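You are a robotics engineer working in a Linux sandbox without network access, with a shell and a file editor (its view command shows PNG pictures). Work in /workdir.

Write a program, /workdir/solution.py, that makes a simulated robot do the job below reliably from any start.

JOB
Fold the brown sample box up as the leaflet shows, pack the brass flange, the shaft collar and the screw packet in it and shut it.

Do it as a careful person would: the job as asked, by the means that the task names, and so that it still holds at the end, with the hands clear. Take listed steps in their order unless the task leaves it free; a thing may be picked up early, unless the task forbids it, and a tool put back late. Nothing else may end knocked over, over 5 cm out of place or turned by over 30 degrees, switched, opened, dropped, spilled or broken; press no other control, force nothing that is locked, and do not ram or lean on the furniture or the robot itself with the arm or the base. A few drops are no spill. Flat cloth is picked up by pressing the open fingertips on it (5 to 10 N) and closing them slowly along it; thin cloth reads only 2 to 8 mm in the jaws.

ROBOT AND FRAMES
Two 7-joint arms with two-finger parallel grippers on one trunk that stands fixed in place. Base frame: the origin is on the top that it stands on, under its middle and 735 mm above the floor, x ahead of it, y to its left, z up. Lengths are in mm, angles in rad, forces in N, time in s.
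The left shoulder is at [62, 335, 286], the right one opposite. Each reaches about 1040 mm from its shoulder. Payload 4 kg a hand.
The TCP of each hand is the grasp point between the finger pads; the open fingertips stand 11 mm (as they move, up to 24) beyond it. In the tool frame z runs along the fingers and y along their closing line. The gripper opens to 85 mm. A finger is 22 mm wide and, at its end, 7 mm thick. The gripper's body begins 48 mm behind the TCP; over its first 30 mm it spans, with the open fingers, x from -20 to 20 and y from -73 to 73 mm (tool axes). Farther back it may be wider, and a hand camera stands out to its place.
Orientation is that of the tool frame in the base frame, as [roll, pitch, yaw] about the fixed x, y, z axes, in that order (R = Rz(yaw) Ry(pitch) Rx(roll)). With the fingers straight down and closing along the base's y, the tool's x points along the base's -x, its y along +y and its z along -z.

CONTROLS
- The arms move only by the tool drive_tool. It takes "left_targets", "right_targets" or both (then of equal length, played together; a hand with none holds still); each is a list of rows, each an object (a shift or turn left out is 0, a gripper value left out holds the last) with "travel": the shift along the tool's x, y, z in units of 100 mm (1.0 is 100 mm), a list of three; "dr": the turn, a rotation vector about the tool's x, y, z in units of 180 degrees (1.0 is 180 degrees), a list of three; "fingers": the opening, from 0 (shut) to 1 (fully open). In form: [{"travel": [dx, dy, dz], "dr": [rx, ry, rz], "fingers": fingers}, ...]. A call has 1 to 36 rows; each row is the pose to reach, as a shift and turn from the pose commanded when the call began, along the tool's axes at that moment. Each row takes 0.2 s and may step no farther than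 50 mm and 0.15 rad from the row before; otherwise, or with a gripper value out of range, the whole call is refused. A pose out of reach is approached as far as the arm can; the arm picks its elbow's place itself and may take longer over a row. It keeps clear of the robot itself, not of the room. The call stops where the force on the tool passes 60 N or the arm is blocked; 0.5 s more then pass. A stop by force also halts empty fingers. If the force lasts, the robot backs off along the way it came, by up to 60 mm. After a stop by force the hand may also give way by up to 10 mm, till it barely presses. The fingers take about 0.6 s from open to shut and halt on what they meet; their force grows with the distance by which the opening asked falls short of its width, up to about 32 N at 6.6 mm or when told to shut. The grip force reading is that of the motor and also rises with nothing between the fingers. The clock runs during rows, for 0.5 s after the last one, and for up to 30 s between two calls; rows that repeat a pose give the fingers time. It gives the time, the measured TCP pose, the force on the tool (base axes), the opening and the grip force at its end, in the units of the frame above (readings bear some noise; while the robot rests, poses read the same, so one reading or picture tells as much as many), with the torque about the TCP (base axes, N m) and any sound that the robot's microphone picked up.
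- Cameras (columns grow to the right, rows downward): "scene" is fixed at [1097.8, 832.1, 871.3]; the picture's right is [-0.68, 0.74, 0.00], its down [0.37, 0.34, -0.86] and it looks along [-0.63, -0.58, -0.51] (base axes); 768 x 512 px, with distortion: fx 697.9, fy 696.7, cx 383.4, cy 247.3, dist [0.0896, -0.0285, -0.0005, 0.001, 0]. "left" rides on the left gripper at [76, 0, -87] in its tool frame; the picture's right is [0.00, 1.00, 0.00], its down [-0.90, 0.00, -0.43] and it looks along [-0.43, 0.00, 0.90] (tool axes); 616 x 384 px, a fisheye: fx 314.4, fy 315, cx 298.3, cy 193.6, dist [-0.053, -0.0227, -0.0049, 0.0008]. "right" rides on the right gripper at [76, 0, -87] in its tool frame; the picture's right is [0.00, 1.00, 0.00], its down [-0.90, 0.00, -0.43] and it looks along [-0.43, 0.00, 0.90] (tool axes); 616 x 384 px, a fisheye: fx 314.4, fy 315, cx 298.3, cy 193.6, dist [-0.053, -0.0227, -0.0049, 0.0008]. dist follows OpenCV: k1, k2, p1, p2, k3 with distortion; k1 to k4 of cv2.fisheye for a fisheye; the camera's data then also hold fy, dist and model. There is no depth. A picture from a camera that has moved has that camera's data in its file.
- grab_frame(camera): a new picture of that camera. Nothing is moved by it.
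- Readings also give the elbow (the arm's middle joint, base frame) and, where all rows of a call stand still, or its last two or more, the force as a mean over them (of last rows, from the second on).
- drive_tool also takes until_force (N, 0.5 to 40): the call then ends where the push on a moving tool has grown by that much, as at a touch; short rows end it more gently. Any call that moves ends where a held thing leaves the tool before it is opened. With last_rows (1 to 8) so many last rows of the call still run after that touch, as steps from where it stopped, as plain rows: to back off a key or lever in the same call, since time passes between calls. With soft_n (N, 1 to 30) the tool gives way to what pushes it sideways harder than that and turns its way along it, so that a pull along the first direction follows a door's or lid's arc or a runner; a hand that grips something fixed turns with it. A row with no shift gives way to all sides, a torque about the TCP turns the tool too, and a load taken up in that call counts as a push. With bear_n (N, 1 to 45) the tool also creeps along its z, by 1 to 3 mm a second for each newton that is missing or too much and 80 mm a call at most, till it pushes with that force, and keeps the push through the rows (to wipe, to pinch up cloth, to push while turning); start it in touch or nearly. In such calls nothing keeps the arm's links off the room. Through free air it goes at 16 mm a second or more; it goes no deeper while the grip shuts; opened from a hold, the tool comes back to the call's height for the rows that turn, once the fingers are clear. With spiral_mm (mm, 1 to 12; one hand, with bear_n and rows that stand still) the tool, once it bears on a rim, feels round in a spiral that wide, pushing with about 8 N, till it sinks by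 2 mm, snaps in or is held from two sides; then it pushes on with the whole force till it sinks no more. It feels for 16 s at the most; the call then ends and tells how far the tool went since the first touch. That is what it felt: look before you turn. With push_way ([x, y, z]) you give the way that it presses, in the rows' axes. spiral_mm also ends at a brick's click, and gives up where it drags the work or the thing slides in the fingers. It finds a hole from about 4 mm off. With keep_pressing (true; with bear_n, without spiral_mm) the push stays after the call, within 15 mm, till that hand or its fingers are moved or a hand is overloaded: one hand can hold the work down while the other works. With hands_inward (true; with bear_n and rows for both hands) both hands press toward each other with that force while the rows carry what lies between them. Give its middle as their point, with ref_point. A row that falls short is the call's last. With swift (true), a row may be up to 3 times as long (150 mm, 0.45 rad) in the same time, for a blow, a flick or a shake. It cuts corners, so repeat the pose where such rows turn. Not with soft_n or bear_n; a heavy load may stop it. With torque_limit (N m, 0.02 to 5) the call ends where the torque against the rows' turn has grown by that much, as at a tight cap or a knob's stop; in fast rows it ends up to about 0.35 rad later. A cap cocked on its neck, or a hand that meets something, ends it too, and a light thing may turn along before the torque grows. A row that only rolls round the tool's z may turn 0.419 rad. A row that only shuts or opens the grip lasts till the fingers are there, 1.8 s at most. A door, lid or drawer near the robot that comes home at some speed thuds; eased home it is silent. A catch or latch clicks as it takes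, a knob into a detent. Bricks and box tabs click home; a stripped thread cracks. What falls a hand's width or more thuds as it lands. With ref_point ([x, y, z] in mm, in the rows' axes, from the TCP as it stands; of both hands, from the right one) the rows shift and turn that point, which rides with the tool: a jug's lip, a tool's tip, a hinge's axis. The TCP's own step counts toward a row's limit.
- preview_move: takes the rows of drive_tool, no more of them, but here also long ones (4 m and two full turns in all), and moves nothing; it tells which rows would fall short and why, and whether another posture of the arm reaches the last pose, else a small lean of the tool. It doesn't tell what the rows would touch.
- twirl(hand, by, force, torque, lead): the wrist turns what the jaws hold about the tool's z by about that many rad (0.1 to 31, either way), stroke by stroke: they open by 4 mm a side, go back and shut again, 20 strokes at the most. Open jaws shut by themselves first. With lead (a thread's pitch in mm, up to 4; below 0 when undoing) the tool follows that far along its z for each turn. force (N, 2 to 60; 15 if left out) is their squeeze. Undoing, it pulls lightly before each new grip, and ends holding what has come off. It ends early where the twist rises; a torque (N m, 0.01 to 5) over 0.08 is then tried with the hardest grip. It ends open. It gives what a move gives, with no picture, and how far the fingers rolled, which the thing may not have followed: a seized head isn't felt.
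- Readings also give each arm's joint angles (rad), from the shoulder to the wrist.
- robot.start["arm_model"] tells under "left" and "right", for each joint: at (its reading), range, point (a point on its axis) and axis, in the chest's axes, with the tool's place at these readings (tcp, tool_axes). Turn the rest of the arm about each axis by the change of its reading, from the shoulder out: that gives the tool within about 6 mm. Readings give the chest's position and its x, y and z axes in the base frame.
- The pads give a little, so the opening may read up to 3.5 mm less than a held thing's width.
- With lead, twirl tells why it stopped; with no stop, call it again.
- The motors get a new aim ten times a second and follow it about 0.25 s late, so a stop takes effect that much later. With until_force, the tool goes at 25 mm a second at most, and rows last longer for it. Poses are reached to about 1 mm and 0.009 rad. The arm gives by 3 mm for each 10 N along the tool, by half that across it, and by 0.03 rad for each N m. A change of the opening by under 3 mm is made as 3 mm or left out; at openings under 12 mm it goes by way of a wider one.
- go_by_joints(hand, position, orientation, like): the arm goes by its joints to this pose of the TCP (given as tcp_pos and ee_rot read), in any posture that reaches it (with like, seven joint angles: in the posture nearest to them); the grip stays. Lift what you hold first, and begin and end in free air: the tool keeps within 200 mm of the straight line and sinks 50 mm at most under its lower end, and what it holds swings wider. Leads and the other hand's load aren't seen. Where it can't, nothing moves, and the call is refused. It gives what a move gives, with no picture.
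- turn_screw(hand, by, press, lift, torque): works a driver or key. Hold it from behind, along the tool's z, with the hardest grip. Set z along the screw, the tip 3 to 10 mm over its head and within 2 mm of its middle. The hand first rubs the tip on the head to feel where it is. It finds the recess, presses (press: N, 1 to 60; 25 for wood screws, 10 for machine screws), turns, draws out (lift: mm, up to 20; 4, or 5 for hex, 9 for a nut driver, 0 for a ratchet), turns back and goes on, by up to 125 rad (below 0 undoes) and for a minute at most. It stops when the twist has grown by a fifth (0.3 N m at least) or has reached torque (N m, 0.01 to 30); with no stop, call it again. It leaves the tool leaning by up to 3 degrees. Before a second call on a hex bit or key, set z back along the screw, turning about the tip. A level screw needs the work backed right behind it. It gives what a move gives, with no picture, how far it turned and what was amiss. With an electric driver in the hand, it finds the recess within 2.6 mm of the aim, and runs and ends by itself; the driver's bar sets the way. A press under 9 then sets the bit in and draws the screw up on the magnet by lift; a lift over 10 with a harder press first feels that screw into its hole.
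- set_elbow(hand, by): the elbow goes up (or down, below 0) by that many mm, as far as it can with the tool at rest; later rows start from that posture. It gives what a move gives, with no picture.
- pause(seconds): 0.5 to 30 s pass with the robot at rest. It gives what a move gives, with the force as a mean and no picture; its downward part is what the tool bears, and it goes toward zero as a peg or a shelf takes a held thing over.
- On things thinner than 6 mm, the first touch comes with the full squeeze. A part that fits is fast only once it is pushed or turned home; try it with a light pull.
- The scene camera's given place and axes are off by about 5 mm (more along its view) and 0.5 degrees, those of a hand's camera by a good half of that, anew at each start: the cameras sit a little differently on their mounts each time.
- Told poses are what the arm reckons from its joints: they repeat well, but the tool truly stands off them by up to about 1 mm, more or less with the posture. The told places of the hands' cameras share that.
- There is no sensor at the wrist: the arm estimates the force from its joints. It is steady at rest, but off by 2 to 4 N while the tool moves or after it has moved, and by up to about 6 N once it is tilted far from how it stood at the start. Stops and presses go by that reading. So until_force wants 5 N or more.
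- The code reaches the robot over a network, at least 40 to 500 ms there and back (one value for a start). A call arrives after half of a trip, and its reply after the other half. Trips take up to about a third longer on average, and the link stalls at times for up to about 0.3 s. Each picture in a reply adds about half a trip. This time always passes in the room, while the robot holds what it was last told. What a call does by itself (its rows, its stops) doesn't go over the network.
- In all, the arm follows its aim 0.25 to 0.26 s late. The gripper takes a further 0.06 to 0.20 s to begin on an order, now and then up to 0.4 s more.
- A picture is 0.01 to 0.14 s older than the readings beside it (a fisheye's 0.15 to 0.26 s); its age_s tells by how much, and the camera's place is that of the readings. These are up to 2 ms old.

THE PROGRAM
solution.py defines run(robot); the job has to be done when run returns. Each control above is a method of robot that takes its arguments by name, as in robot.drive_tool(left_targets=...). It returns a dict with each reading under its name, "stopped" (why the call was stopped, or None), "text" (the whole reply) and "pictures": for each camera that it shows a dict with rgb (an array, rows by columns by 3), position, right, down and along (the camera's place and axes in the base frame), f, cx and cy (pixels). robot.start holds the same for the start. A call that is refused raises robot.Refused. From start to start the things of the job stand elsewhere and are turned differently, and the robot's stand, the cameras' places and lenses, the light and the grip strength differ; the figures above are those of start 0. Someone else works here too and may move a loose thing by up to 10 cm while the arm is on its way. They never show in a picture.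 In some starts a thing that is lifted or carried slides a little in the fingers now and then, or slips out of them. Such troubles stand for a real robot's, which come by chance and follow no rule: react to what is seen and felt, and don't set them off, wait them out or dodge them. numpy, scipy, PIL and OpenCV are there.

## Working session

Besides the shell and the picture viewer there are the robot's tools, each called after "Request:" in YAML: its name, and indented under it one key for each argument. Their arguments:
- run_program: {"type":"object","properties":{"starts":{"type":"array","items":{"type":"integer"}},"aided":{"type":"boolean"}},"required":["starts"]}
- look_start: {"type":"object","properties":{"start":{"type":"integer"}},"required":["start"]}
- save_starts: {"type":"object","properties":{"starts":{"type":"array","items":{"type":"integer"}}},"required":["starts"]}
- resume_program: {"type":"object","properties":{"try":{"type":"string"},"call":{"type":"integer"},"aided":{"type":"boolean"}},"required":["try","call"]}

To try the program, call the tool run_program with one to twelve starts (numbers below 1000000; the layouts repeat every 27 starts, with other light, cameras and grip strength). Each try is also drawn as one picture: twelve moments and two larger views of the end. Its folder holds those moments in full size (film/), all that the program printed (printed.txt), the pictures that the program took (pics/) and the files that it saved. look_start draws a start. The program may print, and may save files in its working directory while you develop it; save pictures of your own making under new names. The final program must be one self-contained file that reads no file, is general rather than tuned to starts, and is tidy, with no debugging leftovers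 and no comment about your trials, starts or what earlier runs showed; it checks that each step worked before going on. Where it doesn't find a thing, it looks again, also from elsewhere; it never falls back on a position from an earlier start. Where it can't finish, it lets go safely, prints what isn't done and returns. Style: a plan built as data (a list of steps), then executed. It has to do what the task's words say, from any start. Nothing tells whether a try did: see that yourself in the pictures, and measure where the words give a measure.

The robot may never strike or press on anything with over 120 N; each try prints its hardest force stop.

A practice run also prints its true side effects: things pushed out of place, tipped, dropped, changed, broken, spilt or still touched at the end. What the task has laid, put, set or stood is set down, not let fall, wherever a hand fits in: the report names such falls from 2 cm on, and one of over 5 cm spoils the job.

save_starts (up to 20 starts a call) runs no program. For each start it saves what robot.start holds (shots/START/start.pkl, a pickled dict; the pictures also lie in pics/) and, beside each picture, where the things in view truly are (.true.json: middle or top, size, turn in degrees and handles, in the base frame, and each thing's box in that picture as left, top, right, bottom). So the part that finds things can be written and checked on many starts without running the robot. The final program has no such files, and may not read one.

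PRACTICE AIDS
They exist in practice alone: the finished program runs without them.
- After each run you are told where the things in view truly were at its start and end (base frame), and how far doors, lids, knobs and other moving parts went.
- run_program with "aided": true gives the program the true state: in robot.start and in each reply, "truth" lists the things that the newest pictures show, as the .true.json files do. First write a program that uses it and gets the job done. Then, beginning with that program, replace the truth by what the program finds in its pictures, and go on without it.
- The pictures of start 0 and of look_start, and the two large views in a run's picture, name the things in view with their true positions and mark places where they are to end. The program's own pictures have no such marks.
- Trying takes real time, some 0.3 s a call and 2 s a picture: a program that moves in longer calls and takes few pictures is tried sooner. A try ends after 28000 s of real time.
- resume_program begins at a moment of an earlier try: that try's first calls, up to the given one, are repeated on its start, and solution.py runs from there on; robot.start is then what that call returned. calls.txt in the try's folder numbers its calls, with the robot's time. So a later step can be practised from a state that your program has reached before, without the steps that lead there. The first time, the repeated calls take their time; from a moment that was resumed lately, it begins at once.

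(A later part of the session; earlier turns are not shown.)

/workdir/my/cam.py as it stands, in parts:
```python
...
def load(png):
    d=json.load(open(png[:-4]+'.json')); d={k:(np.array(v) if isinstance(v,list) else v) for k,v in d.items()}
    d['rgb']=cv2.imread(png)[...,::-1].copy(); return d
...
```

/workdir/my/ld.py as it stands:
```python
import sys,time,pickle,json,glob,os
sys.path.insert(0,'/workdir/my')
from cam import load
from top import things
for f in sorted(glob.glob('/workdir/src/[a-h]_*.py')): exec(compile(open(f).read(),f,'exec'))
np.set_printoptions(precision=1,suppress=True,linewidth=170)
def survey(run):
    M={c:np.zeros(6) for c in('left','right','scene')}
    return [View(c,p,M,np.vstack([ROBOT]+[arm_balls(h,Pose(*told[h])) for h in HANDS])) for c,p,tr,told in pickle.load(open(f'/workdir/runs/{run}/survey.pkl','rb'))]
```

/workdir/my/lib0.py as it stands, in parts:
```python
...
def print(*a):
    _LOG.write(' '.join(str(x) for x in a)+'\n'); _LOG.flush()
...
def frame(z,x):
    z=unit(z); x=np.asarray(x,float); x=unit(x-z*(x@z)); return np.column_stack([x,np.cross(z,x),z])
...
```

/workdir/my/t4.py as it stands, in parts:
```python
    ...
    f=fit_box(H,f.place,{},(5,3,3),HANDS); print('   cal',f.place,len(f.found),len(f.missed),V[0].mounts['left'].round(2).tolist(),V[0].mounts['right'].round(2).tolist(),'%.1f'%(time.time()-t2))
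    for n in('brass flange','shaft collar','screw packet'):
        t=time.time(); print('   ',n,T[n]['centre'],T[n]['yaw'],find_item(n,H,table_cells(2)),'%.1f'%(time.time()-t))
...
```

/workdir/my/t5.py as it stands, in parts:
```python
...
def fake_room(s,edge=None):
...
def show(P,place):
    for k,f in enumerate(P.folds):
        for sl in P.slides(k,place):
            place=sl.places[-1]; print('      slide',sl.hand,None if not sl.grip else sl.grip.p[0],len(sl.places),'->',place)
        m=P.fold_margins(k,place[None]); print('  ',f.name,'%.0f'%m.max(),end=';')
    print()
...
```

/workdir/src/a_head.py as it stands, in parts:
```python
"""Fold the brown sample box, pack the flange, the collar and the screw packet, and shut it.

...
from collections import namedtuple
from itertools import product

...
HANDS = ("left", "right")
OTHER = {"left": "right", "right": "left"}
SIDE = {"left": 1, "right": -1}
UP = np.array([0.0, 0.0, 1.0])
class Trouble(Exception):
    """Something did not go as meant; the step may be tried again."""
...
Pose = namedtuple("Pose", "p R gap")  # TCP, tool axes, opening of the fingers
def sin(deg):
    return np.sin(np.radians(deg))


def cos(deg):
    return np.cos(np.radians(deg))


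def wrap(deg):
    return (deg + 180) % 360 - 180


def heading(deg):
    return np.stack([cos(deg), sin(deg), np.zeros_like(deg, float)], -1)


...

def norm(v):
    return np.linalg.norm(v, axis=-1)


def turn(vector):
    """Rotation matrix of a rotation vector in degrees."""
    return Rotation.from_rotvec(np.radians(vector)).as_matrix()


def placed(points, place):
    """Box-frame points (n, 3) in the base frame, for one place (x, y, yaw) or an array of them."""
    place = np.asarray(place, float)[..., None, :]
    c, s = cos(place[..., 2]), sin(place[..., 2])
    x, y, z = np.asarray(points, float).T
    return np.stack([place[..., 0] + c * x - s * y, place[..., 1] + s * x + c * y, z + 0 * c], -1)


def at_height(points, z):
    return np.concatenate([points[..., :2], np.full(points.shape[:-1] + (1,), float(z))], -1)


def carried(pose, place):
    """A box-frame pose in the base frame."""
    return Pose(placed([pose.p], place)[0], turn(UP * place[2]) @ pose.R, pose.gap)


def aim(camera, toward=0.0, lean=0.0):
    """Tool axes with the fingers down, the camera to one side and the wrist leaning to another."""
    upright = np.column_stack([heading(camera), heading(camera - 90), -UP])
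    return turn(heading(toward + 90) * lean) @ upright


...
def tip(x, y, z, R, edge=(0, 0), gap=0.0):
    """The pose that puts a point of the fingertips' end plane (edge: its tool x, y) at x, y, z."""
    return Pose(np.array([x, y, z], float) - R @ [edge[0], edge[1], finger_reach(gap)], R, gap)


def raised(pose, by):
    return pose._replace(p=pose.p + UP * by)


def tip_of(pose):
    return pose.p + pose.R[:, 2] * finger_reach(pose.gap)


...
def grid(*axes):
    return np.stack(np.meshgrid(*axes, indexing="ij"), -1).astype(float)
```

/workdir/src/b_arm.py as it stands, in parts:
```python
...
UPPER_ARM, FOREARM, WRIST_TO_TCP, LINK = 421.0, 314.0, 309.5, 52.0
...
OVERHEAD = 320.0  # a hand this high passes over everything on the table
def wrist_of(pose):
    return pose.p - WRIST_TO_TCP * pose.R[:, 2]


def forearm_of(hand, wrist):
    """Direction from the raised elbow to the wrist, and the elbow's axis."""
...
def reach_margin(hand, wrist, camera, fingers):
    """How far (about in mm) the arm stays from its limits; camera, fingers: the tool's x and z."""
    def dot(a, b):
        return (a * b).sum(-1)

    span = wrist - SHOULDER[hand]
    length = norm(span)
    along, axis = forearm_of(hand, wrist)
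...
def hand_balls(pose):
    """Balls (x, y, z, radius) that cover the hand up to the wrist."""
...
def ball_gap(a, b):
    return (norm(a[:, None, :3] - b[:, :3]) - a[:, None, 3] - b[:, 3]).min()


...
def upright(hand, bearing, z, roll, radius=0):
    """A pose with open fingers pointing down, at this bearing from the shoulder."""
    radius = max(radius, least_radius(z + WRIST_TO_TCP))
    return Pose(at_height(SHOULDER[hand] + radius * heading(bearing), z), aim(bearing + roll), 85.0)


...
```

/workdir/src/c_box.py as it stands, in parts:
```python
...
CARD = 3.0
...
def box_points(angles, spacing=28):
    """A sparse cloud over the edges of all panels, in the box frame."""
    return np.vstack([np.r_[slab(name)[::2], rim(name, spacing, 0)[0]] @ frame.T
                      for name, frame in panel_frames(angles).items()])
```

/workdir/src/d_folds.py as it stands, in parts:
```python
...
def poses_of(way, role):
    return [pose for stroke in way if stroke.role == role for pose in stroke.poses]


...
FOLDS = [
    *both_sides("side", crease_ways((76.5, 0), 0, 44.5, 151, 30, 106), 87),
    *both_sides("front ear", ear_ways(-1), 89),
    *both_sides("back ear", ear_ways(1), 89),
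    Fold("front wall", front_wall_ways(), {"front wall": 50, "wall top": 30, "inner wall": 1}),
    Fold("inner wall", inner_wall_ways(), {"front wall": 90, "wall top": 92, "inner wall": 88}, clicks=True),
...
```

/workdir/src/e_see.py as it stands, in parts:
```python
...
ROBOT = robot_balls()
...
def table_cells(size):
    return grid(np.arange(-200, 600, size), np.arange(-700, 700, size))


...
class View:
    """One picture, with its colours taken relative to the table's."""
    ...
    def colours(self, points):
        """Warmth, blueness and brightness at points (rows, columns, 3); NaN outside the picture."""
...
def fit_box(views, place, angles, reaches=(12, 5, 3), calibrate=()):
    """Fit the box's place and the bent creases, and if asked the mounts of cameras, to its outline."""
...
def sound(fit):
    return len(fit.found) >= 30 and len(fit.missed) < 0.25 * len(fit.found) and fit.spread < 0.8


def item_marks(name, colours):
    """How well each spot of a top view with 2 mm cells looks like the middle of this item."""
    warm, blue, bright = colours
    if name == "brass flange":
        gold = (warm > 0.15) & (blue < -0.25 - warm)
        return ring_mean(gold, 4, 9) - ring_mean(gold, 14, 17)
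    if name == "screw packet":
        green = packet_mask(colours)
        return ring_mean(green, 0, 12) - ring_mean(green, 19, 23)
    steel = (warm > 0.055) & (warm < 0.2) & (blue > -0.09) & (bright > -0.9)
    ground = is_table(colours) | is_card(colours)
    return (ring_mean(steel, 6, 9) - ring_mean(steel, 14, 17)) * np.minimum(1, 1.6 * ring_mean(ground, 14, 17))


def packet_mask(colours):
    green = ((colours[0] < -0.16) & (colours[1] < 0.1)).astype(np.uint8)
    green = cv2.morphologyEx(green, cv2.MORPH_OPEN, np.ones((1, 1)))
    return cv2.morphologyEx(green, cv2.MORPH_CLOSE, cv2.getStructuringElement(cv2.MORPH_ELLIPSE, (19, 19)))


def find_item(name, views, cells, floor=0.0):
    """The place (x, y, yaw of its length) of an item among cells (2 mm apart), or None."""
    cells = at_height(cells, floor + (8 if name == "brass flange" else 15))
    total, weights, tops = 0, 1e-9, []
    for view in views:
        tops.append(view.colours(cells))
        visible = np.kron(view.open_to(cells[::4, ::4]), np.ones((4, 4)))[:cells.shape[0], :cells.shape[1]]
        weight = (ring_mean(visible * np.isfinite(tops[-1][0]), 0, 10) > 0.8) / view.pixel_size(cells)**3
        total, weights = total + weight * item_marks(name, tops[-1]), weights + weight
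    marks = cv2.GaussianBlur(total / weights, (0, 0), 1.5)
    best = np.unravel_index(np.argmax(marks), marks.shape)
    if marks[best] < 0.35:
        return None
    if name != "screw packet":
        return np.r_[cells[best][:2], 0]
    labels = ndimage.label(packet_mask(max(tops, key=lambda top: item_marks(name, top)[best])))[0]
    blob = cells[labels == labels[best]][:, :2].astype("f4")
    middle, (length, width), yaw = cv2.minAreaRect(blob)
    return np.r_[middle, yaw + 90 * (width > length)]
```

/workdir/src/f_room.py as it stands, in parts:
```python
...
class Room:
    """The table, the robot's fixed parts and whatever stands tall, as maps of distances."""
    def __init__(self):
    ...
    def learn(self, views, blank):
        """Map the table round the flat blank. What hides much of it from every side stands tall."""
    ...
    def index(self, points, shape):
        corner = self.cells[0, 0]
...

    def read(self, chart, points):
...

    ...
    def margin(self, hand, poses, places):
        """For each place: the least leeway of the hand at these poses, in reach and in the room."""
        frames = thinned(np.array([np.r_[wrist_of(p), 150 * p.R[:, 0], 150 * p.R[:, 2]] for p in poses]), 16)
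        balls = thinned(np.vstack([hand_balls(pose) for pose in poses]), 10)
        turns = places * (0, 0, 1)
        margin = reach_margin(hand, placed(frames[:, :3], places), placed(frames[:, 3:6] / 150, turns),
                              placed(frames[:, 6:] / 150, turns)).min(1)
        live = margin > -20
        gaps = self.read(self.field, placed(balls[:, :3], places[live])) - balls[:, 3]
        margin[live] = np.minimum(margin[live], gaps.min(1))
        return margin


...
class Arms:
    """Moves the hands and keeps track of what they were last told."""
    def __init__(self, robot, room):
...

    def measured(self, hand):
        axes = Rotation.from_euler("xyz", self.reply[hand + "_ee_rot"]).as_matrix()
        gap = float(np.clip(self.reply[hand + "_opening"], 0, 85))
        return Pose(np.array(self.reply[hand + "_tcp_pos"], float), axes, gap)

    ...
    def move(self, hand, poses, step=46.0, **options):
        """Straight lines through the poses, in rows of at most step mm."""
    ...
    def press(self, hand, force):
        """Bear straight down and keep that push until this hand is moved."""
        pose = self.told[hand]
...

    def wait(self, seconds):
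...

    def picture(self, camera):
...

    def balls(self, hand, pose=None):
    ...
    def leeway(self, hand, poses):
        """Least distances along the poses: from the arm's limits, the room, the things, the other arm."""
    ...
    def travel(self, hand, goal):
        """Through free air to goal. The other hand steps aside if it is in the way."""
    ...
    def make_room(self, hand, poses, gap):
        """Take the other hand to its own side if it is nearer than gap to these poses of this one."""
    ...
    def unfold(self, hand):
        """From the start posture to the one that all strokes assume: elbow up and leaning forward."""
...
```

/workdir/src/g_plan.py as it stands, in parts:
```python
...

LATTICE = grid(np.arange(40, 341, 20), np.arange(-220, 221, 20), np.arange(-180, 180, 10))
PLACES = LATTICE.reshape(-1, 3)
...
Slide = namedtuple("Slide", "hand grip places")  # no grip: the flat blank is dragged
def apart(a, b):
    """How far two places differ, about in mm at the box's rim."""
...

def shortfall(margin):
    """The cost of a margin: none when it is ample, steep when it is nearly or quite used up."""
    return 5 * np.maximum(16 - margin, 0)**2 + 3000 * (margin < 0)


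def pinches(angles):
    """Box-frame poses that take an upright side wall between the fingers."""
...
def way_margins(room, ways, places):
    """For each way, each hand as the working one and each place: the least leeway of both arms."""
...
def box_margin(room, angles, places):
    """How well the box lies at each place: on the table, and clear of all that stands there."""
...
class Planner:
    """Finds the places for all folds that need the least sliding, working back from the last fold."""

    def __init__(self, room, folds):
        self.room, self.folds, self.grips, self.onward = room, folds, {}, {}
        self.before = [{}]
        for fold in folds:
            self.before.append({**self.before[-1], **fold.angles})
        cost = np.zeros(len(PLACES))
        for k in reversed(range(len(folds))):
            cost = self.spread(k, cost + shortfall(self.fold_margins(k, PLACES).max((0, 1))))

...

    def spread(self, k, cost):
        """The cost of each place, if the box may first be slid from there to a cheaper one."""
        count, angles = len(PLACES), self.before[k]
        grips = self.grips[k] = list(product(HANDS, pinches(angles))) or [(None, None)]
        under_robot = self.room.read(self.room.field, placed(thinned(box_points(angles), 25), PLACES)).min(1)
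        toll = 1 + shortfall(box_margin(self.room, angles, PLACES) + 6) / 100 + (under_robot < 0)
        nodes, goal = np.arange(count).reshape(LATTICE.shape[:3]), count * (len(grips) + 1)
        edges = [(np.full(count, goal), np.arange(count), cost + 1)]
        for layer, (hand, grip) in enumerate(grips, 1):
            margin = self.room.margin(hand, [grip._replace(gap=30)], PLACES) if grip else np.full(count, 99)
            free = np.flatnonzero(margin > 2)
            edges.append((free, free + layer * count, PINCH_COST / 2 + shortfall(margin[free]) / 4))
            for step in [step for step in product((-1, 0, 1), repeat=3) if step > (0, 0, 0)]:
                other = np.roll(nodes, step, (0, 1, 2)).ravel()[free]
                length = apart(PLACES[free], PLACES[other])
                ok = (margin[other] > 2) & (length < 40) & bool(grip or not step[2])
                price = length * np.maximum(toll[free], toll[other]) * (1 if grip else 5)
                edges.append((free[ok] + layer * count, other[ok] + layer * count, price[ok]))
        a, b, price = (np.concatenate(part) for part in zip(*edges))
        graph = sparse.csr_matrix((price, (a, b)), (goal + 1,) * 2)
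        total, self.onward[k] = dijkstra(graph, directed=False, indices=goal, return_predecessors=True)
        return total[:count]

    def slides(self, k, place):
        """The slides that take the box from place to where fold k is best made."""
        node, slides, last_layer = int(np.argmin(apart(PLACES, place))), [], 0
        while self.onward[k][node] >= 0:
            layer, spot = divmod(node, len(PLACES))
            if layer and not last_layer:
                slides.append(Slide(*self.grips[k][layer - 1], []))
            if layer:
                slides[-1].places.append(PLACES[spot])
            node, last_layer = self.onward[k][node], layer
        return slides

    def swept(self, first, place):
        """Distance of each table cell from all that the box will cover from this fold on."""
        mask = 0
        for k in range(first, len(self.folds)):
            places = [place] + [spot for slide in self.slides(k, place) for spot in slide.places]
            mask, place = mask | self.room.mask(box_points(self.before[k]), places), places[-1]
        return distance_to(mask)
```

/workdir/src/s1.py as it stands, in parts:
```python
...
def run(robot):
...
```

```bash
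cd /workdir/my; cat > t6.py <<'E'
import sys; sys.argv=sys.argv[:1]
exec(open('/workdir/my/t5.py').read())
import cProfile,pstats
r=fake_room(20); print([len(f.ways) for f in FOLDS])
cProfile.run('Planner(r,FOLDS)','/tmp/p'); pstats.Stats('/tmp/p').sort_stats('cumtime').print_stats(22)
E
python t6.py | cut -c1-130 | grep -v '^$' | head -32
```

```text
[6, 6, 14, 14, 14, 14, 6, 6, 9, 9, 9, 2]
Thu Dec 24 09:21:06 2026    /tmp/p
         700038 function calls (699990 primitive calls) in 33.032 seconds
   Ordered by: cumulative time
   List reduced from 229 to 22 due to restriction <22>
   ncalls  tottime  percall  cumtime  percall filename:lineno(function)
        1    0.000    0.000   33.032   33.032 {built-in method builtins.exec}
        1    0.001    0.001   33.032   33.032 <string>:1(<module>)
        1    0.004    0.004   33.031   33.031 /workdir/src/g_plan.py:67(__init__)
       12    0.014    0.001   26.232    2.186 /workdir/src/g_plan.py:76(fold_margins)
       12    1.277    0.106   22.651    1.888 /workdir/src/g_plan.py:27(way_margins)
      304    0.604    0.002   20.403    0.067 /workdir/src/f_room.py:62(margin)
      436    0.017    0.000   18.565    0.043 /workdir/src/g_plan.py:31(margin_of)
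      642    4.273    0.007   10.409    0.016 /workdir/src/f_room.py:53(read)
     1990    5.023    0.003    8.802    0.004 /workdir/src/a_head.py:61(placed)
       12    1.087    0.091    6.788    0.566 /workdir/src/g_plan.py:86(spread)
      642    0.018    0.000    6.136    0.010 /workdir/src/f_room.py:48(index)
     2278    3.491    0.002    6.118    0.003 /workdir/src/f_room.py:50(<genexpr>)
      304    0.694    0.002    6.046    0.020 /workdir/src/b_arm.py:29(reach_margin)
       36    0.021    0.001    5.176    0.144 /workdir/src/g_plan.py:55(box_margin)
    15693    4.843    0.000    4.843    0.000 {method 'reduce' of 'numpy.ufunc' objects}
    10159    0.033    0.000    3.236    0.000 /workdir/src/a_head.py:52(norm)
      304    0.714    0.002    1.906    0.006 /workdir/src/b_arm.py:14(forearm_of)
     2128    0.326    0.000    1.906    0.001 /workdir/src/b_arm.py:31(dot)
     2128    0.007    0.000    1.580    0.001 {method 'sum' of 'numpy.ndarray' objects}
```

```bash
cd /workdir/src; python - <<'E'
s=open('a_head.py').read()
s=s.replace('return np.linalg.norm(v, axis=-1)','return np.sqrt(dot(v, v))').replace('def norm(v):','''def dot(a, b):
    return np.einsum("...i,...i->...", a, b)


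def norm(v):''')
s=s.replace('''    place = np.asarray(place, float)[..., None, :]
    c, s = cos(place[..., 2]), sin(place[..., 2])
    x, y, z = np.asarray(points, float).T
    return np.stack([place[..., 0] + c * x - s * y, place[..., 1] + s * x + c * y, z + 0 * c], -1)
''','''    place = np.asarray(place, float)
    yaw = place[..., 2]
    axes = np.stack([heading(yaw), heading(yaw + 90), UP + 0 * place, place * (1, 1, 0)], -2)
    return np.c_[points, np.ones(len(points))] @ axes
''')
open('a_head.py','w').write(s)
s=open('b_arm.py').read()
s=s.replace('''    def dot(a, b):
        return (a * b).sum(-1)

''','');open('b_arm.py','w').write(s)
s=open('f_room.py').read()
s=s.replace('''        live = margin > -20
        gaps = self.read(self.field, placed(balls[:, :3], places[live])) - balls[:, 3]
        margin[live] = np.minimum(margin[live], gaps.min(1))
''','''        for some in (balls[first::4] for first in range(4)):
            live = margin > -20
            gaps = self.read(self.field, placed(some[:, :3], places[live])) - some[:, 3]
            margin[live] = np.minimum(margin[live], gaps.min(1))
''').replace("for p in poses]), 16)","for p in poses]), 24)").replace("for pose in poses]), 10)","for pose in poses]), 14)")
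open('f_room.py','w').write(s)
s=open('g_plan.py').read()
s=s.replace("grid(np.arange(40, 341, 20), np.arange(-220, 221, 20),","grid(np.arange(80, 321, 20), np.arange(-180, 181, 20),")
a=s.index('    def __init__(self, room, folds):'); b=s.index('    def spread(')
s=s[:a]+'''    def __init__(self, room, folds, place):
        self.room, self.costs, self.grips, self.onward = room, {}, {}, {}
        later = self.work_back(folds, range(2, len(folds)), np.zeros(len(PLACES)))
        orders = folds, [folds[1], folds[0], *folds[2:]]  # either side wall may come first
        best = min(orders, key=lambda order: self.work_back(order, (0, 1), later)[nearest_place(place)])
        self.work_back(best, (0, 1), later)

    def work_back(self, folds, steps, cost):
        self.folds, self.before = folds, [{}]
        for fold in folds:
            self.before.append({**self.before[-1], **fold.angles})
        for k in reversed(steps):
            key = k, folds[k].name
            if key not in self.costs:
                self.costs[key] = shortfall(self.fold_margins(k, PLACES).max((0, 1)))
            cost = self.spread(k, cost + self.costs[key])
        return cost

    def fold_margins(self, k, places):
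        old, new = self.before[k:k + 2]
        stages = [{name: old.get(name, 0) + (angle - old.get(name, 0)) * part for name, angle in new.items()}
                  for part in (0.3, 1)]
        lying = np.min([box_margin(self.room, angles, places) for angles in stages], 0)
        margins = np.tile(lying, (len(self.folds[k].ways), 2, 1))
        live = lying > -20
        margins[..., live] = np.minimum(way_margins(self.room, self.folds[k].ways, places[live]), lying[live])
        return margins

'''+s[b:]
s=s.replace("int(np.argmin(apart(PLACES, place))), [], 0","nearest_place(place), [], 0").replace('def shortfall(','''def nearest_place(place):
    return int(np.argmin(apart(PLACES, place)))


def shortfall(''')
open('g_plan.py','w').write(s)
E
cd ../my; sed -i 's/P=Planner(r,FOLDS); b=things(s)\[.brown sample box.\]; place=np.array(\[\*b\[.centre.\]\[:2\],b\[.yaw.\]\])/b=things(s)["brown sample box"]; place=np.array([*b["centre"][:2],b["yaw"]]); P=Planner(r,FOLDS,place)/' t5.py; sed -i "s/print('      slide',sl.hand,None if not sl.grip else sl.grip.p\[0\],len(sl.places),'->',place)/print(' [',sl.hand,len(sl.places),place.astype(int),end=']')/; s/print('  ',f.name,'%.0f'%m.max(),end=';')/print('',''.join(w[0] for w in f.name.split()),'%.0f'%m.max(),end=';')/" t5.py; (python t5.py 0 1 2 5 8 11 > /tmp/a.txt & python t5.py 12 15 18 19 22 26 > /tmp/b.txt; wait); cat /tmp/a.txt /tmp/b.txt
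```

```text
0 [169. -12. 122.] 21 s
 [ None 3 [160 -60 120]] ls 13; [ left 12 [220  40  10]] rs 20; rfe 35; lfe 10; rbe 26; lbe 25; fw 22; iw 13; rlw 26; llw 34; [ right 7 [140 160 -50]] lf 39; l 16;
1 [155. 136.  82.] 21 s
 [ None 4 [220 140  80]] rs 19; [ right 11 [220 -40 170]] ls 20; rfe 10; lfe 35; rbe 25; lbe 26; fw 22; iw 13; rlw 34; llw 26; [ right 7 [ 140 -160 -130]] lf 39; l 16;
2 [ 140.  100. -108.] 19 s
 [ None 2 [ 160   80 -110]] ls 15; [ right 14 [240  80  10]] rs 24; rfe 23; lfe 29; rbe 19; [ right 4 [200 120  40]] lbe 37; fw 19; iw 27; [ right 13 [120 100 -80]] rlw 18; llw 24; lf 9; l 23;
5 [138. -71. 105.] 24 s
 [ None 3 [180 -60 100]] ls 15; [ left 10 [220  40  10]] rs 20; rfe 35; lfe 10; rbe 26; lbe 25; fw 22; iw 13; rlw 26; llw 34; [ right 7 [140 160 -50]] lf 39; l 16;
8 [ 204. -133.  116.] 23 s
 ls 42; [ left 13 [220  40  10]] rs 20; rfe 35; lfe 10; rbe 26; lbe 25; fw 22; iw 13; rlw 26; llw 34; [ right 7 [140 160 -50]] lf 39; l 16;
11 [156.  25.  55.] 21 s
 [ None 2 [180  40  50]] rs 13; [ right 5 [240  80  10]] ls 15; rfe 15; lfe 15; rbe 15; [ right 3 [240  40  10]] lbe 15; fw 15; iw 15; rlw 15; llw 15; [ right 7 [140 160 -50]] lf 39; l 16;
12 [  57. -186.  -88.] 26 s
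 [ None 8 [220 -80 -90]] rs 13; [ left 11 [240 -40 170]] ls 24; rfe 16; lfe 52; rbe 18; lbe 41; fw 19; iw 16; rlw 31; llw 40; [ right 5 [300  40 170]] lf 14; l 16;
15 [180.  85. -64.] 21 s
 [ None 6 [160 -20 -60]] rs -3; [ right 8 [240  80  10]] ls 21; rfe 27; lfe 29; rbe 19; [ right 4 [180 120  30]] lbe 18; fw 14; iw 16; [ right 12 [120 100 -80]] rlw 18; llw 24; lf 9; l 23;
18 [167. -32. -94.] 23 s
 [ None 3 [200   0 -90]] ls 11; [ right 12 [260  60  20]] rs 19; rfe 36; lfe 37; rbe 25; lbe 31; fw 17; iw 8; rlw 26; llw 33; [ right 3 [300  60  10]] lf 19; l 27;
19 [  82. -190.   95.] 22 s
 [ None 9 [ 240 -140   90]] ls 13; [ left 10 [220  40  10]] rs 20; rfe 35; lfe 10; rbe 26; lbe 25; fw 22; iw 13; rlw 26; llw 34; [ right 7 [140 160 -50]] lf 39; l 16;
22 [132. -32. -97.] 20 s
 [ None 4 [ 200    0 -100]] ls 20; [ right 13 [260  60  20]] rs 19; rfe 36; lfe 37; rbe 25; lbe 31; fw 25; iw 23; rlw 26; llw 33; [ right 3 [300  60  10]] lf 19; l 27;
26 [ 168.   -1. -108.] 22 s
 [ None 3 [ 180   40 -110]] ls 18; [ right 7 [ 300   80 -160]] rs 14; rfe 14; lfe 30; rbe 30; [ right 4 [280  80 170]] lbe 31; fw 16; iw 27; rlw 14; llw 19; [ right 6 [ 300  180 -180]] lf 15; l 38;
```

```bash
cd /workdir/src; python - <<'E'
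s=open('f_room.py').read()
s=s.replace('''        turns = places * (0, 0, 1)
        margin = reach_margin(hand, placed(frames[:, :3], places), placed(frames[:, 3:6] / 150, turns),
                              placed(frames[:, 6:] / 150, turns)).min(1)
''','''        wrists, turns = placed(frames[:, :3], places), places * (0, 0, 1)
        margin = reach_margin(hand, wrists, placed(frames[:, 3:6] / 150, turns),
                              placed(frames[:, 6:] / 150, turns)).min(1)
''').replace('''            margin[live] = np.minimum(margin[live], gaps.min(1))
        return margin
''','''            margin[live] = np.minimum(margin[live], gaps.min(1))
        along = forearm_of(hand, wrists[live])[0]
        gaps = [self.read(self.field, wrists[live] - along * back).min(1) - LINK for back in (80, 160, 240)]
        margin[live] = np.min([margin[live], *gaps], 0)
        return margin
''')
open('f_room.py','w').write(s)
s=open('g_plan.py').read()
s=s.replace('''    def swept(self''','''    def nudge(self, k, place):
        """A slide to the nearest of the places that were weighed."""
        goal = PLACES[nearest_place(place)]
        return Slide(*max(self.grips[k], key=lambda option: option[1] is None or self.room.margin(
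            option[0], [option[1]], np.array([place, goal])).min()), [goal])

    def swept(self''')
open('g_plan.py','w').write(s)
E
cat > h_job.py <<'E'


# --------------------------------------------------------------------------------- the items

# In an item's frame the fingers close along y and the wrist leans toward x.
# widths: across y, and across x if that differs; slot: its place in the box frame
Item = namedtuple("Item", "widths radius slot most_lean")
ITEMS = {
    "brass flange": Item((28,), 22, (-41, 17, 0), 30),
    "shaft collar": Item((40,), 20, (42, 17, 180), 30),
    "screw packet": Item((55, 36), 30, (0, -24, 90), 20),
}
Grasp = namedtuple("Grasp", "hand pose width")
LIFT, HOVER = 28, 80


def grasps(item, most_lean, sides):
    """Ways to take an item, in its frame and with the fingers open; the most upright come first."""
    for lean, (side, width), hand, camera in product(range(0, most_lean + 1, 10), enumerate(item.widths[:sides]),
                                                     HANDS, (0, 180)):
        pose = tip(0, 0, 6 + 9 * sin(lean), aim(camera, 0, lean), gap=width)
        yield Grasp(hand, carried(pose, (0, 0, 90 * side))._replace(gap=width + 26), width)


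def item_balls(name, place, z=9):
    rim_points = heading(np.arange(0, 360, 45.0)) * (ITEMS[name].radius - 9)
    return np.c_[placed(rim_points + UP * z, place), np.full(8, 9.0)]


def within(inner, outer):
    """A place that is given in the frame of another place, in the base frame."""
    return np.r_[placed([(*inner[:2], 0)], outer)[0, :2], inner[2] + outer[2]]


# ----------------------------------------------------------------------------------- the job

class Job:
    def __init__(self, robot):
        self.room = Room()
        self.arms = Arms(robot, self.room)
        self.mounts = {camera: np.zeros(6) for camera in (*HANDS, "scene")}
        self.place, self.angles, self.items, self.packed = None, {}, {}, []
        self.overviews, self.planner = [], None

    # looking

    def view(self, camera):
        in_the_way = np.vstack([ROBOT] + [self.arms.balls(hand) for hand in HANDS])
        return View(camera, self.arms.picture(camera), self.mounts, in_the_way)

    def note_things(self, but=None):
        points = placed(box_points(self.angles, 12), self.place)
        balls = [item_balls(name, place) for name, place in self.items.items() if name != but]
        self.arms.things = np.vstack([np.c_[points, np.full(len(points), 2.0)], *balls])

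    def look_at(self, hand, spot, bearing):
        """A view of a spot on the table, from as near to that bearing as the hand can go."""
        options = [carried(Pose(np.array([back, 0, z]), aim(0), 85.0), (*spot[:2], bearing + turned))
                   for turned, back, z in sorted(product(range(-180, 180, 20), (30, 80, 140), (165, 210, OVERHEAD)),
                                                 key=lambda o: abs(o[0]) + o[1] / 2 + o[2] / 2)]
        for pose in options:
            if self.arms.leeway(hand, [pose])[:3].min() > 12:
                self.arms.travel(hand, pose)
                return self.view(hand)
        raise Trouble(f"the {hand} hand finds no place to look from")

    def look_round(self, attempt):
        return [self.look_at(hand, within((0, 30, 0), self.place), SIDE[hand] * (80, 20, 130)[attempt % 3])
                for hand in HANDS]

    def locate(self, views):
        """Find the box anew, if need be from other sides; gives how far off it was."""
        fit = fit_box(views, self.place, self.angles)
        for attempt in range(4):
            if sound(fit):
                moved, self.place, self.angles = apart(fit.place, self.place), fit.place, fit.angles
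                self.note_things()
                return moved
            views = self.look_round(attempt)
            fit = fit_box(views, search_box(views, self.angles, self.place, 120, 40), self.angles)
        raise Trouble("the box is not to be seen")

    def find(self, name, views=()):
        """Find an item near where it was, else by looking there from other sides, else anywhere."""
        for attempt in range(4):
            if name in self.items:
                cells = grid(*[np.arange(c - 150, c + 150, 2) for c in self.items[name][:2]])
                if attempt or not views:
                    hand = "left" if self.items[name][1] > 0 else "right"
                    views = [self.look_at(hand, self.items[name], SIDE[hand] * (0, 60, -60, 120)[attempt])]
            if attempt == 3 or name not in self.items:
                views, cells = views if attempt == 0 and views else self.overview(attempt), table_cells(2)
            found = find_item(name, views, cells)
            if found is not None:
                self.items[name] = found
                self.note_things()
                return found
        raise Trouble(f"the {name} is not to be seen")

    def overview(self, attempt):
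        views = []
        for bearing, roll in (35, 35), (-30, 30 - 35 * attempt):
            for hand in HANDS:
                self.arms.travel(hand, upright(hand, SIDE[hand] * bearing, OVERHEAD, SIDE[hand] * roll))
                views.append(self.view(hand))
        return views

    # getting ready

    def unfold_arms(self):
        for hand in sorted(HANDS, key=lambda hand: SIDE[hand] * self.arms.told[hand].p[1]):
            self.arms.unfold(hand)

    def survey(self):
        for attempt in range(3):
            self.overviews = self.overview(attempt)
            fit = fit_box(self.overviews, search_box(self.overviews[2:], {}, (180, 0, 0), 300, 180), {})
            if len(fit.found) > 100 and len(fit.missed) < 0.5 * len(fit.found):
                self.place = fit.place
                self.room.learn(self.overviews + [self.view("scene")], self.place)
                for name in ITEMS:
                    self.find(name, self.overviews)
                return
        raise Trouble("the blank is not to be seen")

    def calibrate(self):
        """Learn from the flat blank how the hands' cameras sit on their mounts."""
        views = self.look_round(1) + self.look_round(0)
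        self.place = fit_box(views[-2:], search_box(views[-2:], {}, self.place, 120, 40), {}).place
        views += [view for view in self.overviews if apart(fit_box([view], self.place, {}).place, self.place) < 12]
        fit = fit_box(views, self.place, {}, (10, 5, 3, 3), HANDS)
        if not sound(fit) or len(fit.missed) > 0.1 * len(fit.found):
            for mount in self.mounts.values():
                mount[:] = 0
            raise Trouble("the views of the blank disagree")
        self.place = fit.place
        self.note_things()

    def lay_out(self):
        self.planner = Planner(self.room, FOLDS, self.place)

    # moving the box

    def bring(self, k):
        """Slide the box to where fold k can be made; gives the best way and the working hand."""
        for attempt in range(10):
            self.clear_table(k)
            margins = self.planner.fold_margins(k, self.place[None])[..., 0]
            slides = self.planner.slides(k, self.place)
            flat = not pinches(self.angles)
            if margins.max() > (8 if flat else 3) - attempt and (attempt or flat or not slides):
                ways = self.planner.folds[k].ways
                i, j = np.unravel_index(np.argmax(margins.clip(None, 14)), margins.shape)
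                return ways[i], HANDS[j]
            for slide in slides or [self.planner.nudge(k, self.place)]:
                (self.slide if slide.grip else self.drag)(slide)
        raise Trouble("the box cannot be brought within reach")

    def slide(self, slide):
        """Pinch a side wall and slide the box along these places."""
        arms, hand, grip = self.arms, slide.hand, slide.grip
        above = raised(grip, HOVER)._replace(gap=36.0)
        arms.travel(hand, carried(above, self.place))
        if self.locate([self.view(hand)]) > 8:
            raise Trouble("the box has been moved")
        path = [carried(grip, place) for place in slide.places]
        arms.make_room(hand, path, 130)
        arms.travel(hand, carried(above, self.place))
        arms.move(hand, [carried(raised(above, z - HOVER), self.place) for z in (30, 15, 0)])
        if arms.grip(hand, 0) > 9:
            raise Trouble("the fingers caught more than the side wall")
        arms.move(hand, path + path[-1:], step=30)
        self.place = slide.places[-1]
        arms.grip(hand, 26)
        arms.move(hand, [raised(arms.told[hand], HOVER)])
        self.note_things()
        self.locate(self.look_round(0))

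    def drag(self, slide):
        """Draw the flat blank a stretch toward its goal with a fingertip, which slips about as far."""
        way = slide.places[-1][:2] - self.place[:2]
        stroke = np.r_[way * min(1.7, 110 / norm(way)), 0]
        spots = placed(at_height(grid(np.arange(-50, 51, 10), np.arange(-110, 211, 20)), 0).reshape(-1, 3), self.place)
        lever = spots - placed([(0, 35, 0)], self.place)
        cost = (np.abs(np.cross(lever, stroke)[:, 2]) - 0.15 * lever @ stroke) / norm(stroke)
        starts = np.repeat(spots - stroke / 5, 12, 0) + np.outer(np.tile(np.arange(0, 360, 30), len(spots)), UP)
        options = []
        for hand, lean, camera in product(HANDS, (0, 20), (0, 180)):
            pose = tip(0, 0, CARD + 5 + 11 * sin(lean), aim(camera, 0, lean))
            margin = np.min([self.room.margin(hand, [pose, raised(pose, HOVER)], starts + stroke * part)
                             for part in (0, 0.5, 1)], 0)
            margin[self.room.read(self.room.table, at_height(starts + stroke, 0)) < 10] = -99
            total = np.repeat(cost, 12) + lean / 4 + shortfall(margin + 4)
            options.append((total.min(), hand, carried(pose, starts[np.argmin(total)])))
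        _, hand, pose = min(options, key=lambda option: option[0])
        self.arms.make_room(hand, [pose, pose._replace(p=pose.p + stroke)], 30)
        self.arms.travel(hand, raised(pose, HOVER))
        self.arms.move(hand, [raised(pose, 15), pose])
        self.arms.press(hand, 10)
        down = self.arms.told[hand]
        self.arms.move(hand, [down._replace(p=down.p + stroke)], step=12, bear_n=10,
                       push_way=(down.R.T @ -UP).tolist())
        self.arms.move(hand, [raised(self.arms.told[hand], HOVER)])
        views = self.look_round(0)
        self.place = search_box(views, {}, self.place + 0.6 * stroke, 80, 32)
        self.locate(views)

    # moving the items

    def picks(self, name, most_lean, sides):
        """Grasps that reach the item where it lies, each with the item's yaw that suits it best."""
        item, (x, y, yaw) = ITEMS[name], self.items[name]
        places = np.array([(x, y, yaw + a) for a in range(0, 360, 180 if len(item.widths) > 1 else 15)])
        self.note_things(but=name)
        things = self.arms.things[self.arms.things[:, 2] > 6]
        for grasp in grasps(item, most_lean, sides):
            margins = self.room.margin(grasp.hand, [grasp.pose, raised(grasp.pose, HOVER)], places)
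            for i in np.flatnonzero(margins > 0):
                margins[i] = min(margins[i], ball_gap(hand_balls(carried(grasp.pose, places[i])), things) + 8)
            if margins.max() > 5:
                yield grasp, places[np.argmax(margins)]

    def transfer(self, name, grasp, source, target, floor):
        arms, hand, (x, y, yaw) = self.arms, grasp.hand, self.items[name]
        arms.travel(hand, carried(raised(grasp.pose, HOVER), source))
        found = self.find(name, [self.view(hand)])
        turned = wrap(2 * (found[2] - yaw)) / 2
        if norm(found[:2] - (x, y)) > 12 or abs(turned) > 12:
            raise Trouble(f"the {name} has been moved")
        source = np.r_[found[:2], source[2] + turned]
        self.note_things(but=name)
        arms.travel(hand, carried(raised(grasp.pose, HOVER), source))
        arms.move(hand, [carried(raised(grasp.pose, z), source) for z in (30, 12, 4, 0)])
        if not -6 < arms.grip(hand, 0) - grasp.width < 4:
            raise Trouble(f"the {name} is not rightly in the fingers")
        pose, balls = arms.told[hand], item_balls(name, source)
        arms.load[hand] = np.c_[(balls[:, :3] - pose.p) @ pose.R, balls[:, 3]]
        down = carried(raised(grasp.pose, floor + 0.5), target)._replace(gap=0.0)
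        try:
            arms.move(hand, [raised(pose, LIFT)])
            arms.travel(hand, raised(down, 54 if floor else LIFT))
            arms.move(hand, [raised(down, z) for z in (20, 8, 3, 0)])
        finally:
            self.items[name] = np.r_[tip_of(arms.told[hand])[:2], target[2]]
        held_to_the_end = arms.reply[hand + "_opening"] > grasp.width - 8
        arms.load[hand] = np.zeros((0, 4))
        arms.move(hand, [down._replace(gap=grasp.width + 8.0)] * 3)
        arms.move(hand, [raised(arms.told[hand], HOVER)])
        arms.grip(hand, grasp.pose.gap)
        if norm(self.find(name, [self.view(hand)])[:2] - target[:2]) > 12 or not held_to_the_end:
            raise Trouble(f"the {name} did not arrive")

    def park(self, name, swept):
        """Move an item to the nearest spot that the box will not cover and where it is easy to take."""
        item = ITEMS[name]
        free = (swept > item.radius + 48) & (self.room.table > 50) & (self.room.field[..., 2] > 55)
        for other in self.items.values():
            free &= norm(self.room.cells[..., :2] - other[:2]) > 90 * (other is not self.items[name])
        cells = self.room.cells[::4, ::4][free[::4, ::4]]
        spots = (cells[:, None] + np.outer(np.arange(0, 360, 30), UP)).reshape(-1, 3)

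        def margins(grasp):
            return self.room.margin(grasp.hand, [grasp.pose, raised(grasp.pose, HOVER)], spots)

        handy = np.max([margins(grasp) for grasp in grasps(item, 20, 1)], 0)
        options = []
        for grasp, source in islice(self.picks(name, 50, 2), 6):
            cost = norm(spots[:, :2] - source[:2]) + shortfall(np.minimum(handy, margins(grasp)) - 4)
            options.append((cost.min() - 900 * grasp.pose.R[2, 2] * -1, grasp, source, spots[np.argmin(cost)]))
        if not options:
            raise Trouble(f"the {name} is out of reach")
        self.transfer(name, *min(options, key=lambda option: option[0])[1:], 0)

    def clear_table(self, k):
        swept = self.planner.swept(k, self.place)
        for name in sorted(set(ITEMS) - set(self.packed), key=lambda name: -self.items[name][0]):
            if self.room.read(swept, at_height(self.items[name], 0)) < ITEMS[name].radius + 28:
                self.park(name, swept)

    # the steps

    def fold(self, k):
        arms, fold = self.arms, self.planner.folds[k]
        way, worker = self.bring(k)
        hands = {"hold": OTHER[worker], "work": worker}
        self.hover(hands, way)
        if self.locate([self.view(hand) for hand in HANDS]) > 8:
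            raise Trouble("the box has been moved")
        self.hover(hands, way)
        arms.heard = ""
        for stroke in way:
            arms.move(hands[stroke.role], [carried(pose, self.place) for pose in stroke.poses], stroke.step)
            if stroke.press:
                arms.press(hands[stroke.role], stroke.press)
            if stroke.dwell:
                arms.wait(stroke.dwell)
        self.judge(fold)

    def hover(self, hands, way):
        goals = {hand: carried(poses_of(way, role)[0], self.place) for role, hand in hands.items()}
        for hand in [*goals] * 2:
            if norm(self.arms.told[hand].p - goals[hand].p) > 8 or norm(self.arms.told[hand].R[:, 0] - goals[hand].R[:, 0]) > 0.1:
                self.arms.travel(hand, goals[hand])
        if any(norm(self.arms.told[hand].p - goal.p) > 8 for hand, goal in goals.items()):
            raise Trouble("the hands are in each other's way")

    def judge(self, fold):
        self.angles = {**self.angles, **fold.angles}
        self.locate([self.view(hand) for hand in HANDS])

    def pack(self, name):
        item, last = ITEMS[name], len(FOLDS) - 1
        if not self.packed:
            self.bring(last)
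        for _ in range(2):
            target = within(item.slot, self.place)
            for grasp, source in self.picks(name, item.most_lean, 1):
                if self.room.margin(grasp.hand, [grasp.pose, raised(grasp.pose, HOVER)], target[None]) > 3:
                    self.transfer(name, grasp, source, target, CARD)
                    return self.packed.append(name)
            self.park(name, self.planner.swept(last, self.place))
        raise Trouble(f"no hand can take the {name} to its place")

    def recover(self):
        """Set down or let go of whatever is held, and lift both hands clear."""
        arms = self.arms
        for hand in HANDS:
            pose = arms.measured(hand)
            arms.told[hand], arms.load[hand] = pose, np.zeros((0, 4))
            if tip_of(pose)[2] < 110:
                arms.grip(hand, min(85, pose.gap + 12))
                arms.move(hand, [raised(arms.told[hand], 120 - tip_of(pose)[2])], step=20)


PLAN = [
    ("unfold the arms", Job.unfold_arms),
    ("find the blank and the items", Job.survey),
    ("check the cameras", Job.calibrate),
    ("choose where to fold", Job.lay_out),
    *[(f"fold the {fold.name}", Job.fold, k) for k, fold in enumerate(FOLDS[:-1])],
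    *[(f"pack the {name}", Job.pack, name) for name in ITEMS],
    ("shut the lid", Job.fold, len(FOLDS) - 1),
]
E
sed -i 's/^from itertools import product/from itertools import islice, product/' a_head.py
python - <<'E'
s=open('/workdir/src/e_see.py').read()
s=s.replace('yaw + 90 * (width > length)]','yaw + 90 * (width < length)]').replace('(x, y, yaw of its length)','(x, y, yaw of its width)')
s=s.replace('''    green = ((colours[0] < -0.16) & (colours[1] < 0.1)).astype(np.uint8)
    green = cv2.morphologyEx(green, cv2.MORPH_OPEN, np.ones((1, 1)))
''','''    green = ((colours[0] < -0.16) & (colours[1] < 0.1)).astype(np.uint8)
''')
open('/workdir/src/e_see.py','w').write(s)
E
cat > /workdir/my/mock.py <<'E'
import sys; ARGS=sys.argv[1:]; sys.argv=sys.argv[:1]
exec(open('/workdir/my/t5.py').read())
class Mock:
    class Refused(Exception): pass
    def __init__(s,n):
        s.start=pickle.load(open(f'/workdir/shots/{n}/start.pkl','rb')); s.r=dict(s.start); s.calls=s.rows=s.pics=0; s.width=None
    def out(s): s.calls+=1; return dict(s.r,text='',stopped=None)
    def drive_tool(s,**k):
        for h in HANDS:
            if h+'_targets' in k:
                R=Rotation.from_euler('xyz',s.r[h+'_ee_rot']).as_matrix(); p=np.array(s.r[h+'_tcp_pos']); t=k[h+'_targets'][-1]; s.rows+=len(k[h+'_targets'])
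                p=p+R@np.array(t['travel'])*100; R=R@turn(np.array(t['dr'])*180)
                s.r[h+'_tcp_pos']=p; s.r[h+'_ee_rot']=Rotation.from_matrix(R).as_euler('xyz'); s.r[h+'_opening']=max(t['fingers']*85,s.width or 0)
                w=wrist_of(Pose(p,R,0)); s.r[h+'_elbow']=w-FOREARM*forearm_of(h,w)[0]; s.r[h+'_joint angles']=[0,.3,0,1,0,1,0]
        return s.out()
    def pause(s,**k): return s.out()
    set_elbow=pause
class MJ(Job):
    def view(s,c): s.arms.robot.pics+=1
    def survey(s):
        s.overview(0); T=things(s.n); b=T['brown sample box']; s.place=np.array([*b['centre'][:2],b['yaw']]); r=fake_room(s.n); s.room.__dict__.update(r.__dict__)
        for n in ITEMS: s.items[n]=np.array([*T[n]['centre'][:2],T[n]['yaw']-90 if 'packet' in n else 0])
        s.note_things()
    def calibrate(s): s.look_round(1); s.look_round(0)
    def lay_out(s):
        f=f'/tmp/plan{s.n}.pkl'
        if os.path.exists(f): s.planner=pickle.load(open(f,'rb')); s.planner.room=s.room
        else:
            Job.lay_out(s); s.planner.room=None; pickle.dump(s.planner,open(f,'wb')); s.planner.room=s.room
    def locate(s,v): s.note_things(); return 0
    def find(s,n,v=()):
        if s.tg is not None and s.tg[1]: s.items[n]=s.tg[0]
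        if s.tg is not None: s.tg[1]=True
        s.note_things(); return s.items[n]
    def transfer(s,n,g,a,b,fl):
        print(f' <{n[6:9]} {g.hand[0]} lean{np.degrees(np.arccos(-g.pose.R[2,2])):.0f} {b[:2].astype(int) if not fl else "box"}>',end=''); s.arms.robot.width=g.width; s.tg=[b,False]
        try: Job.transfer(s,n,g,a,b,fl)
        finally: s.arms.robot.width=None; s.tg=None
    def slide(s,sl): print(' slide',sl.places[-1].astype(int),end=''); Job.slide(s,sl)
    def drag(s,sl): print(' drag',end=''); Job.drag(s,sl)
search_box=lambda v,a,around,*r: np.array(around)
for n in map(int,ARGS):
    t=time.time(); m=Mock(n); j=MJ(m); j.n=n; j.tg=None; print(n,end=':')
    for name,f,*a in PLAN:
        try: f(j,*a)
        except Trouble as e: print(' !!',name,e,end=''); break
    print(' |',m.calls,m.rows,m.pics,'%.0fs'%(time.time()-t),flush=True)
E
cd /workdir/my; (python mock.py 20 0 2 > /tmp/a.txt 2>&1 & python mock.py 12 19 26 > /tmp/b.txt 2>&1; wait); cat /tmp/a.txt /tmp/b.txt
```

```text
20:Traceback (most recent call last):
  File "/workdir/my/mock.py", line 45, in <module>
    try: f(j,*a)
         ~^^^^^^
  File "/workdir/src/h_job.py", line 117, in survey
    fit = fit_box(self.overviews, search_box(self.overviews[2:], {}, (180, 0, 0), 300, 180), {})
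  File "/workdir/src/e_see.py", line 198, in fit_box
    edges = [find_edges(view, *unpack(x)[:2], reach) for view in views]
             ~~~~~~~~~~^^^^^^^^^^^^^^^^^^^^^^^^^^^^^
  File "/workdir/src/e_see.py", line 135, in find_edges
    position, axes = view.eye()
                     ^^^^^^^^
AttributeError: 'NoneType' object has no attribute 'eye'
12:Traceback (most recent call last):
  File "/workdir/my/mock.py", line 45, in <module>
    try: f(j,*a)
         ~^^^^^^
  File "/workdir/src/h_job.py", line 117, in survey
    fit = fit_box(self.overviews, search_box(self.overviews[2:], {}, (180, 0, 0), 300, 180), {})
  File "/workdir/src/e_see.py", line 198, in fit_box
    edges = [find_edges(view, *unpack(x)[:2], reach) for view in views]
             ~~~~~~~~~~^^^^^^^^^^^^^^^^^^^^^^^^^^^^^
  File "/workdir/src/e_see.py", line 135, in find_edges
    position, axes = view.eye()
                     ^^^^^^^^
AttributeError: 'NoneType' object has no attribute 'eye'
```

```bash
cd /workdir/my; sed -i 's/try: f(j,\*a)/try: getattr(j,f.__name__)(*a)/' mock.py; (python mock.py 20 0 2 > /tmp/a.txt 2>&1 & python mock.py 12 19 26 > /tmp/b.txt 2>&1; wait); cat /tmp/a.txt /tmp/b.txt
```

```text
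20: <fla r lean10 [ 240 -460]> <col l lean0 [ -40 -240]> <pac r lean10 [100 220]> slide [220 -40 170] slide [ 140 -160 -130] <fla r lean10 [ 240 -480]> <fla r lean10 [ 220 -480]> !! pack the brass flange no hand can take the brass flange to its place | 213 1496 68 36s
0: <fla l lean10 [ 180 -320]> <pac l lean40 [-60 240]> drag slide [220  40  10] slide [140 160 -50] <fla l lean20 box> <col l lean0 [ 220 -220]> <col l lean0 [ 200 -220]> !! pack the shaft collar no hand can take the shaft collar to its place | 220 1543 70 32s
2: <col r lean10 [-60 340]> !! fold the right side no free way for the right hand | 23 194 9 22s
12: <fla r lean0 [100 160]> <col r lean10 [  0 120]> drag drag drag slide [240 -40 170] slide [300  40 170] <fla r lean0 box> <col r lean0 box> <pac r lean30 [   0 -480]> <pac r lean20 [ -20 -480]> !! pack the screw packet no hand can take the screw packet to its place | 252 2039 76 49s
19: <pac r lean10 [-20 240]> <fla r lean30 [ 180 -440]> drag <col r lean20 [ 240 -520]> drag drag slide [220  40  10] slide [140 160 -50] <fla r lean20 box> <col r lean0 box> <pac r lean0 box> | 258 1885 80 32s
26: <col r lean0 [  0 200]> <fla r lean10 [-60 100]> drag slide [ 300   80 -160] slide [280  80 170] slide [ 300  180 -180] <fla l lean0 box> <col r lean0 box> <pac l lean0 box> | 256 2114 77 45s
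```

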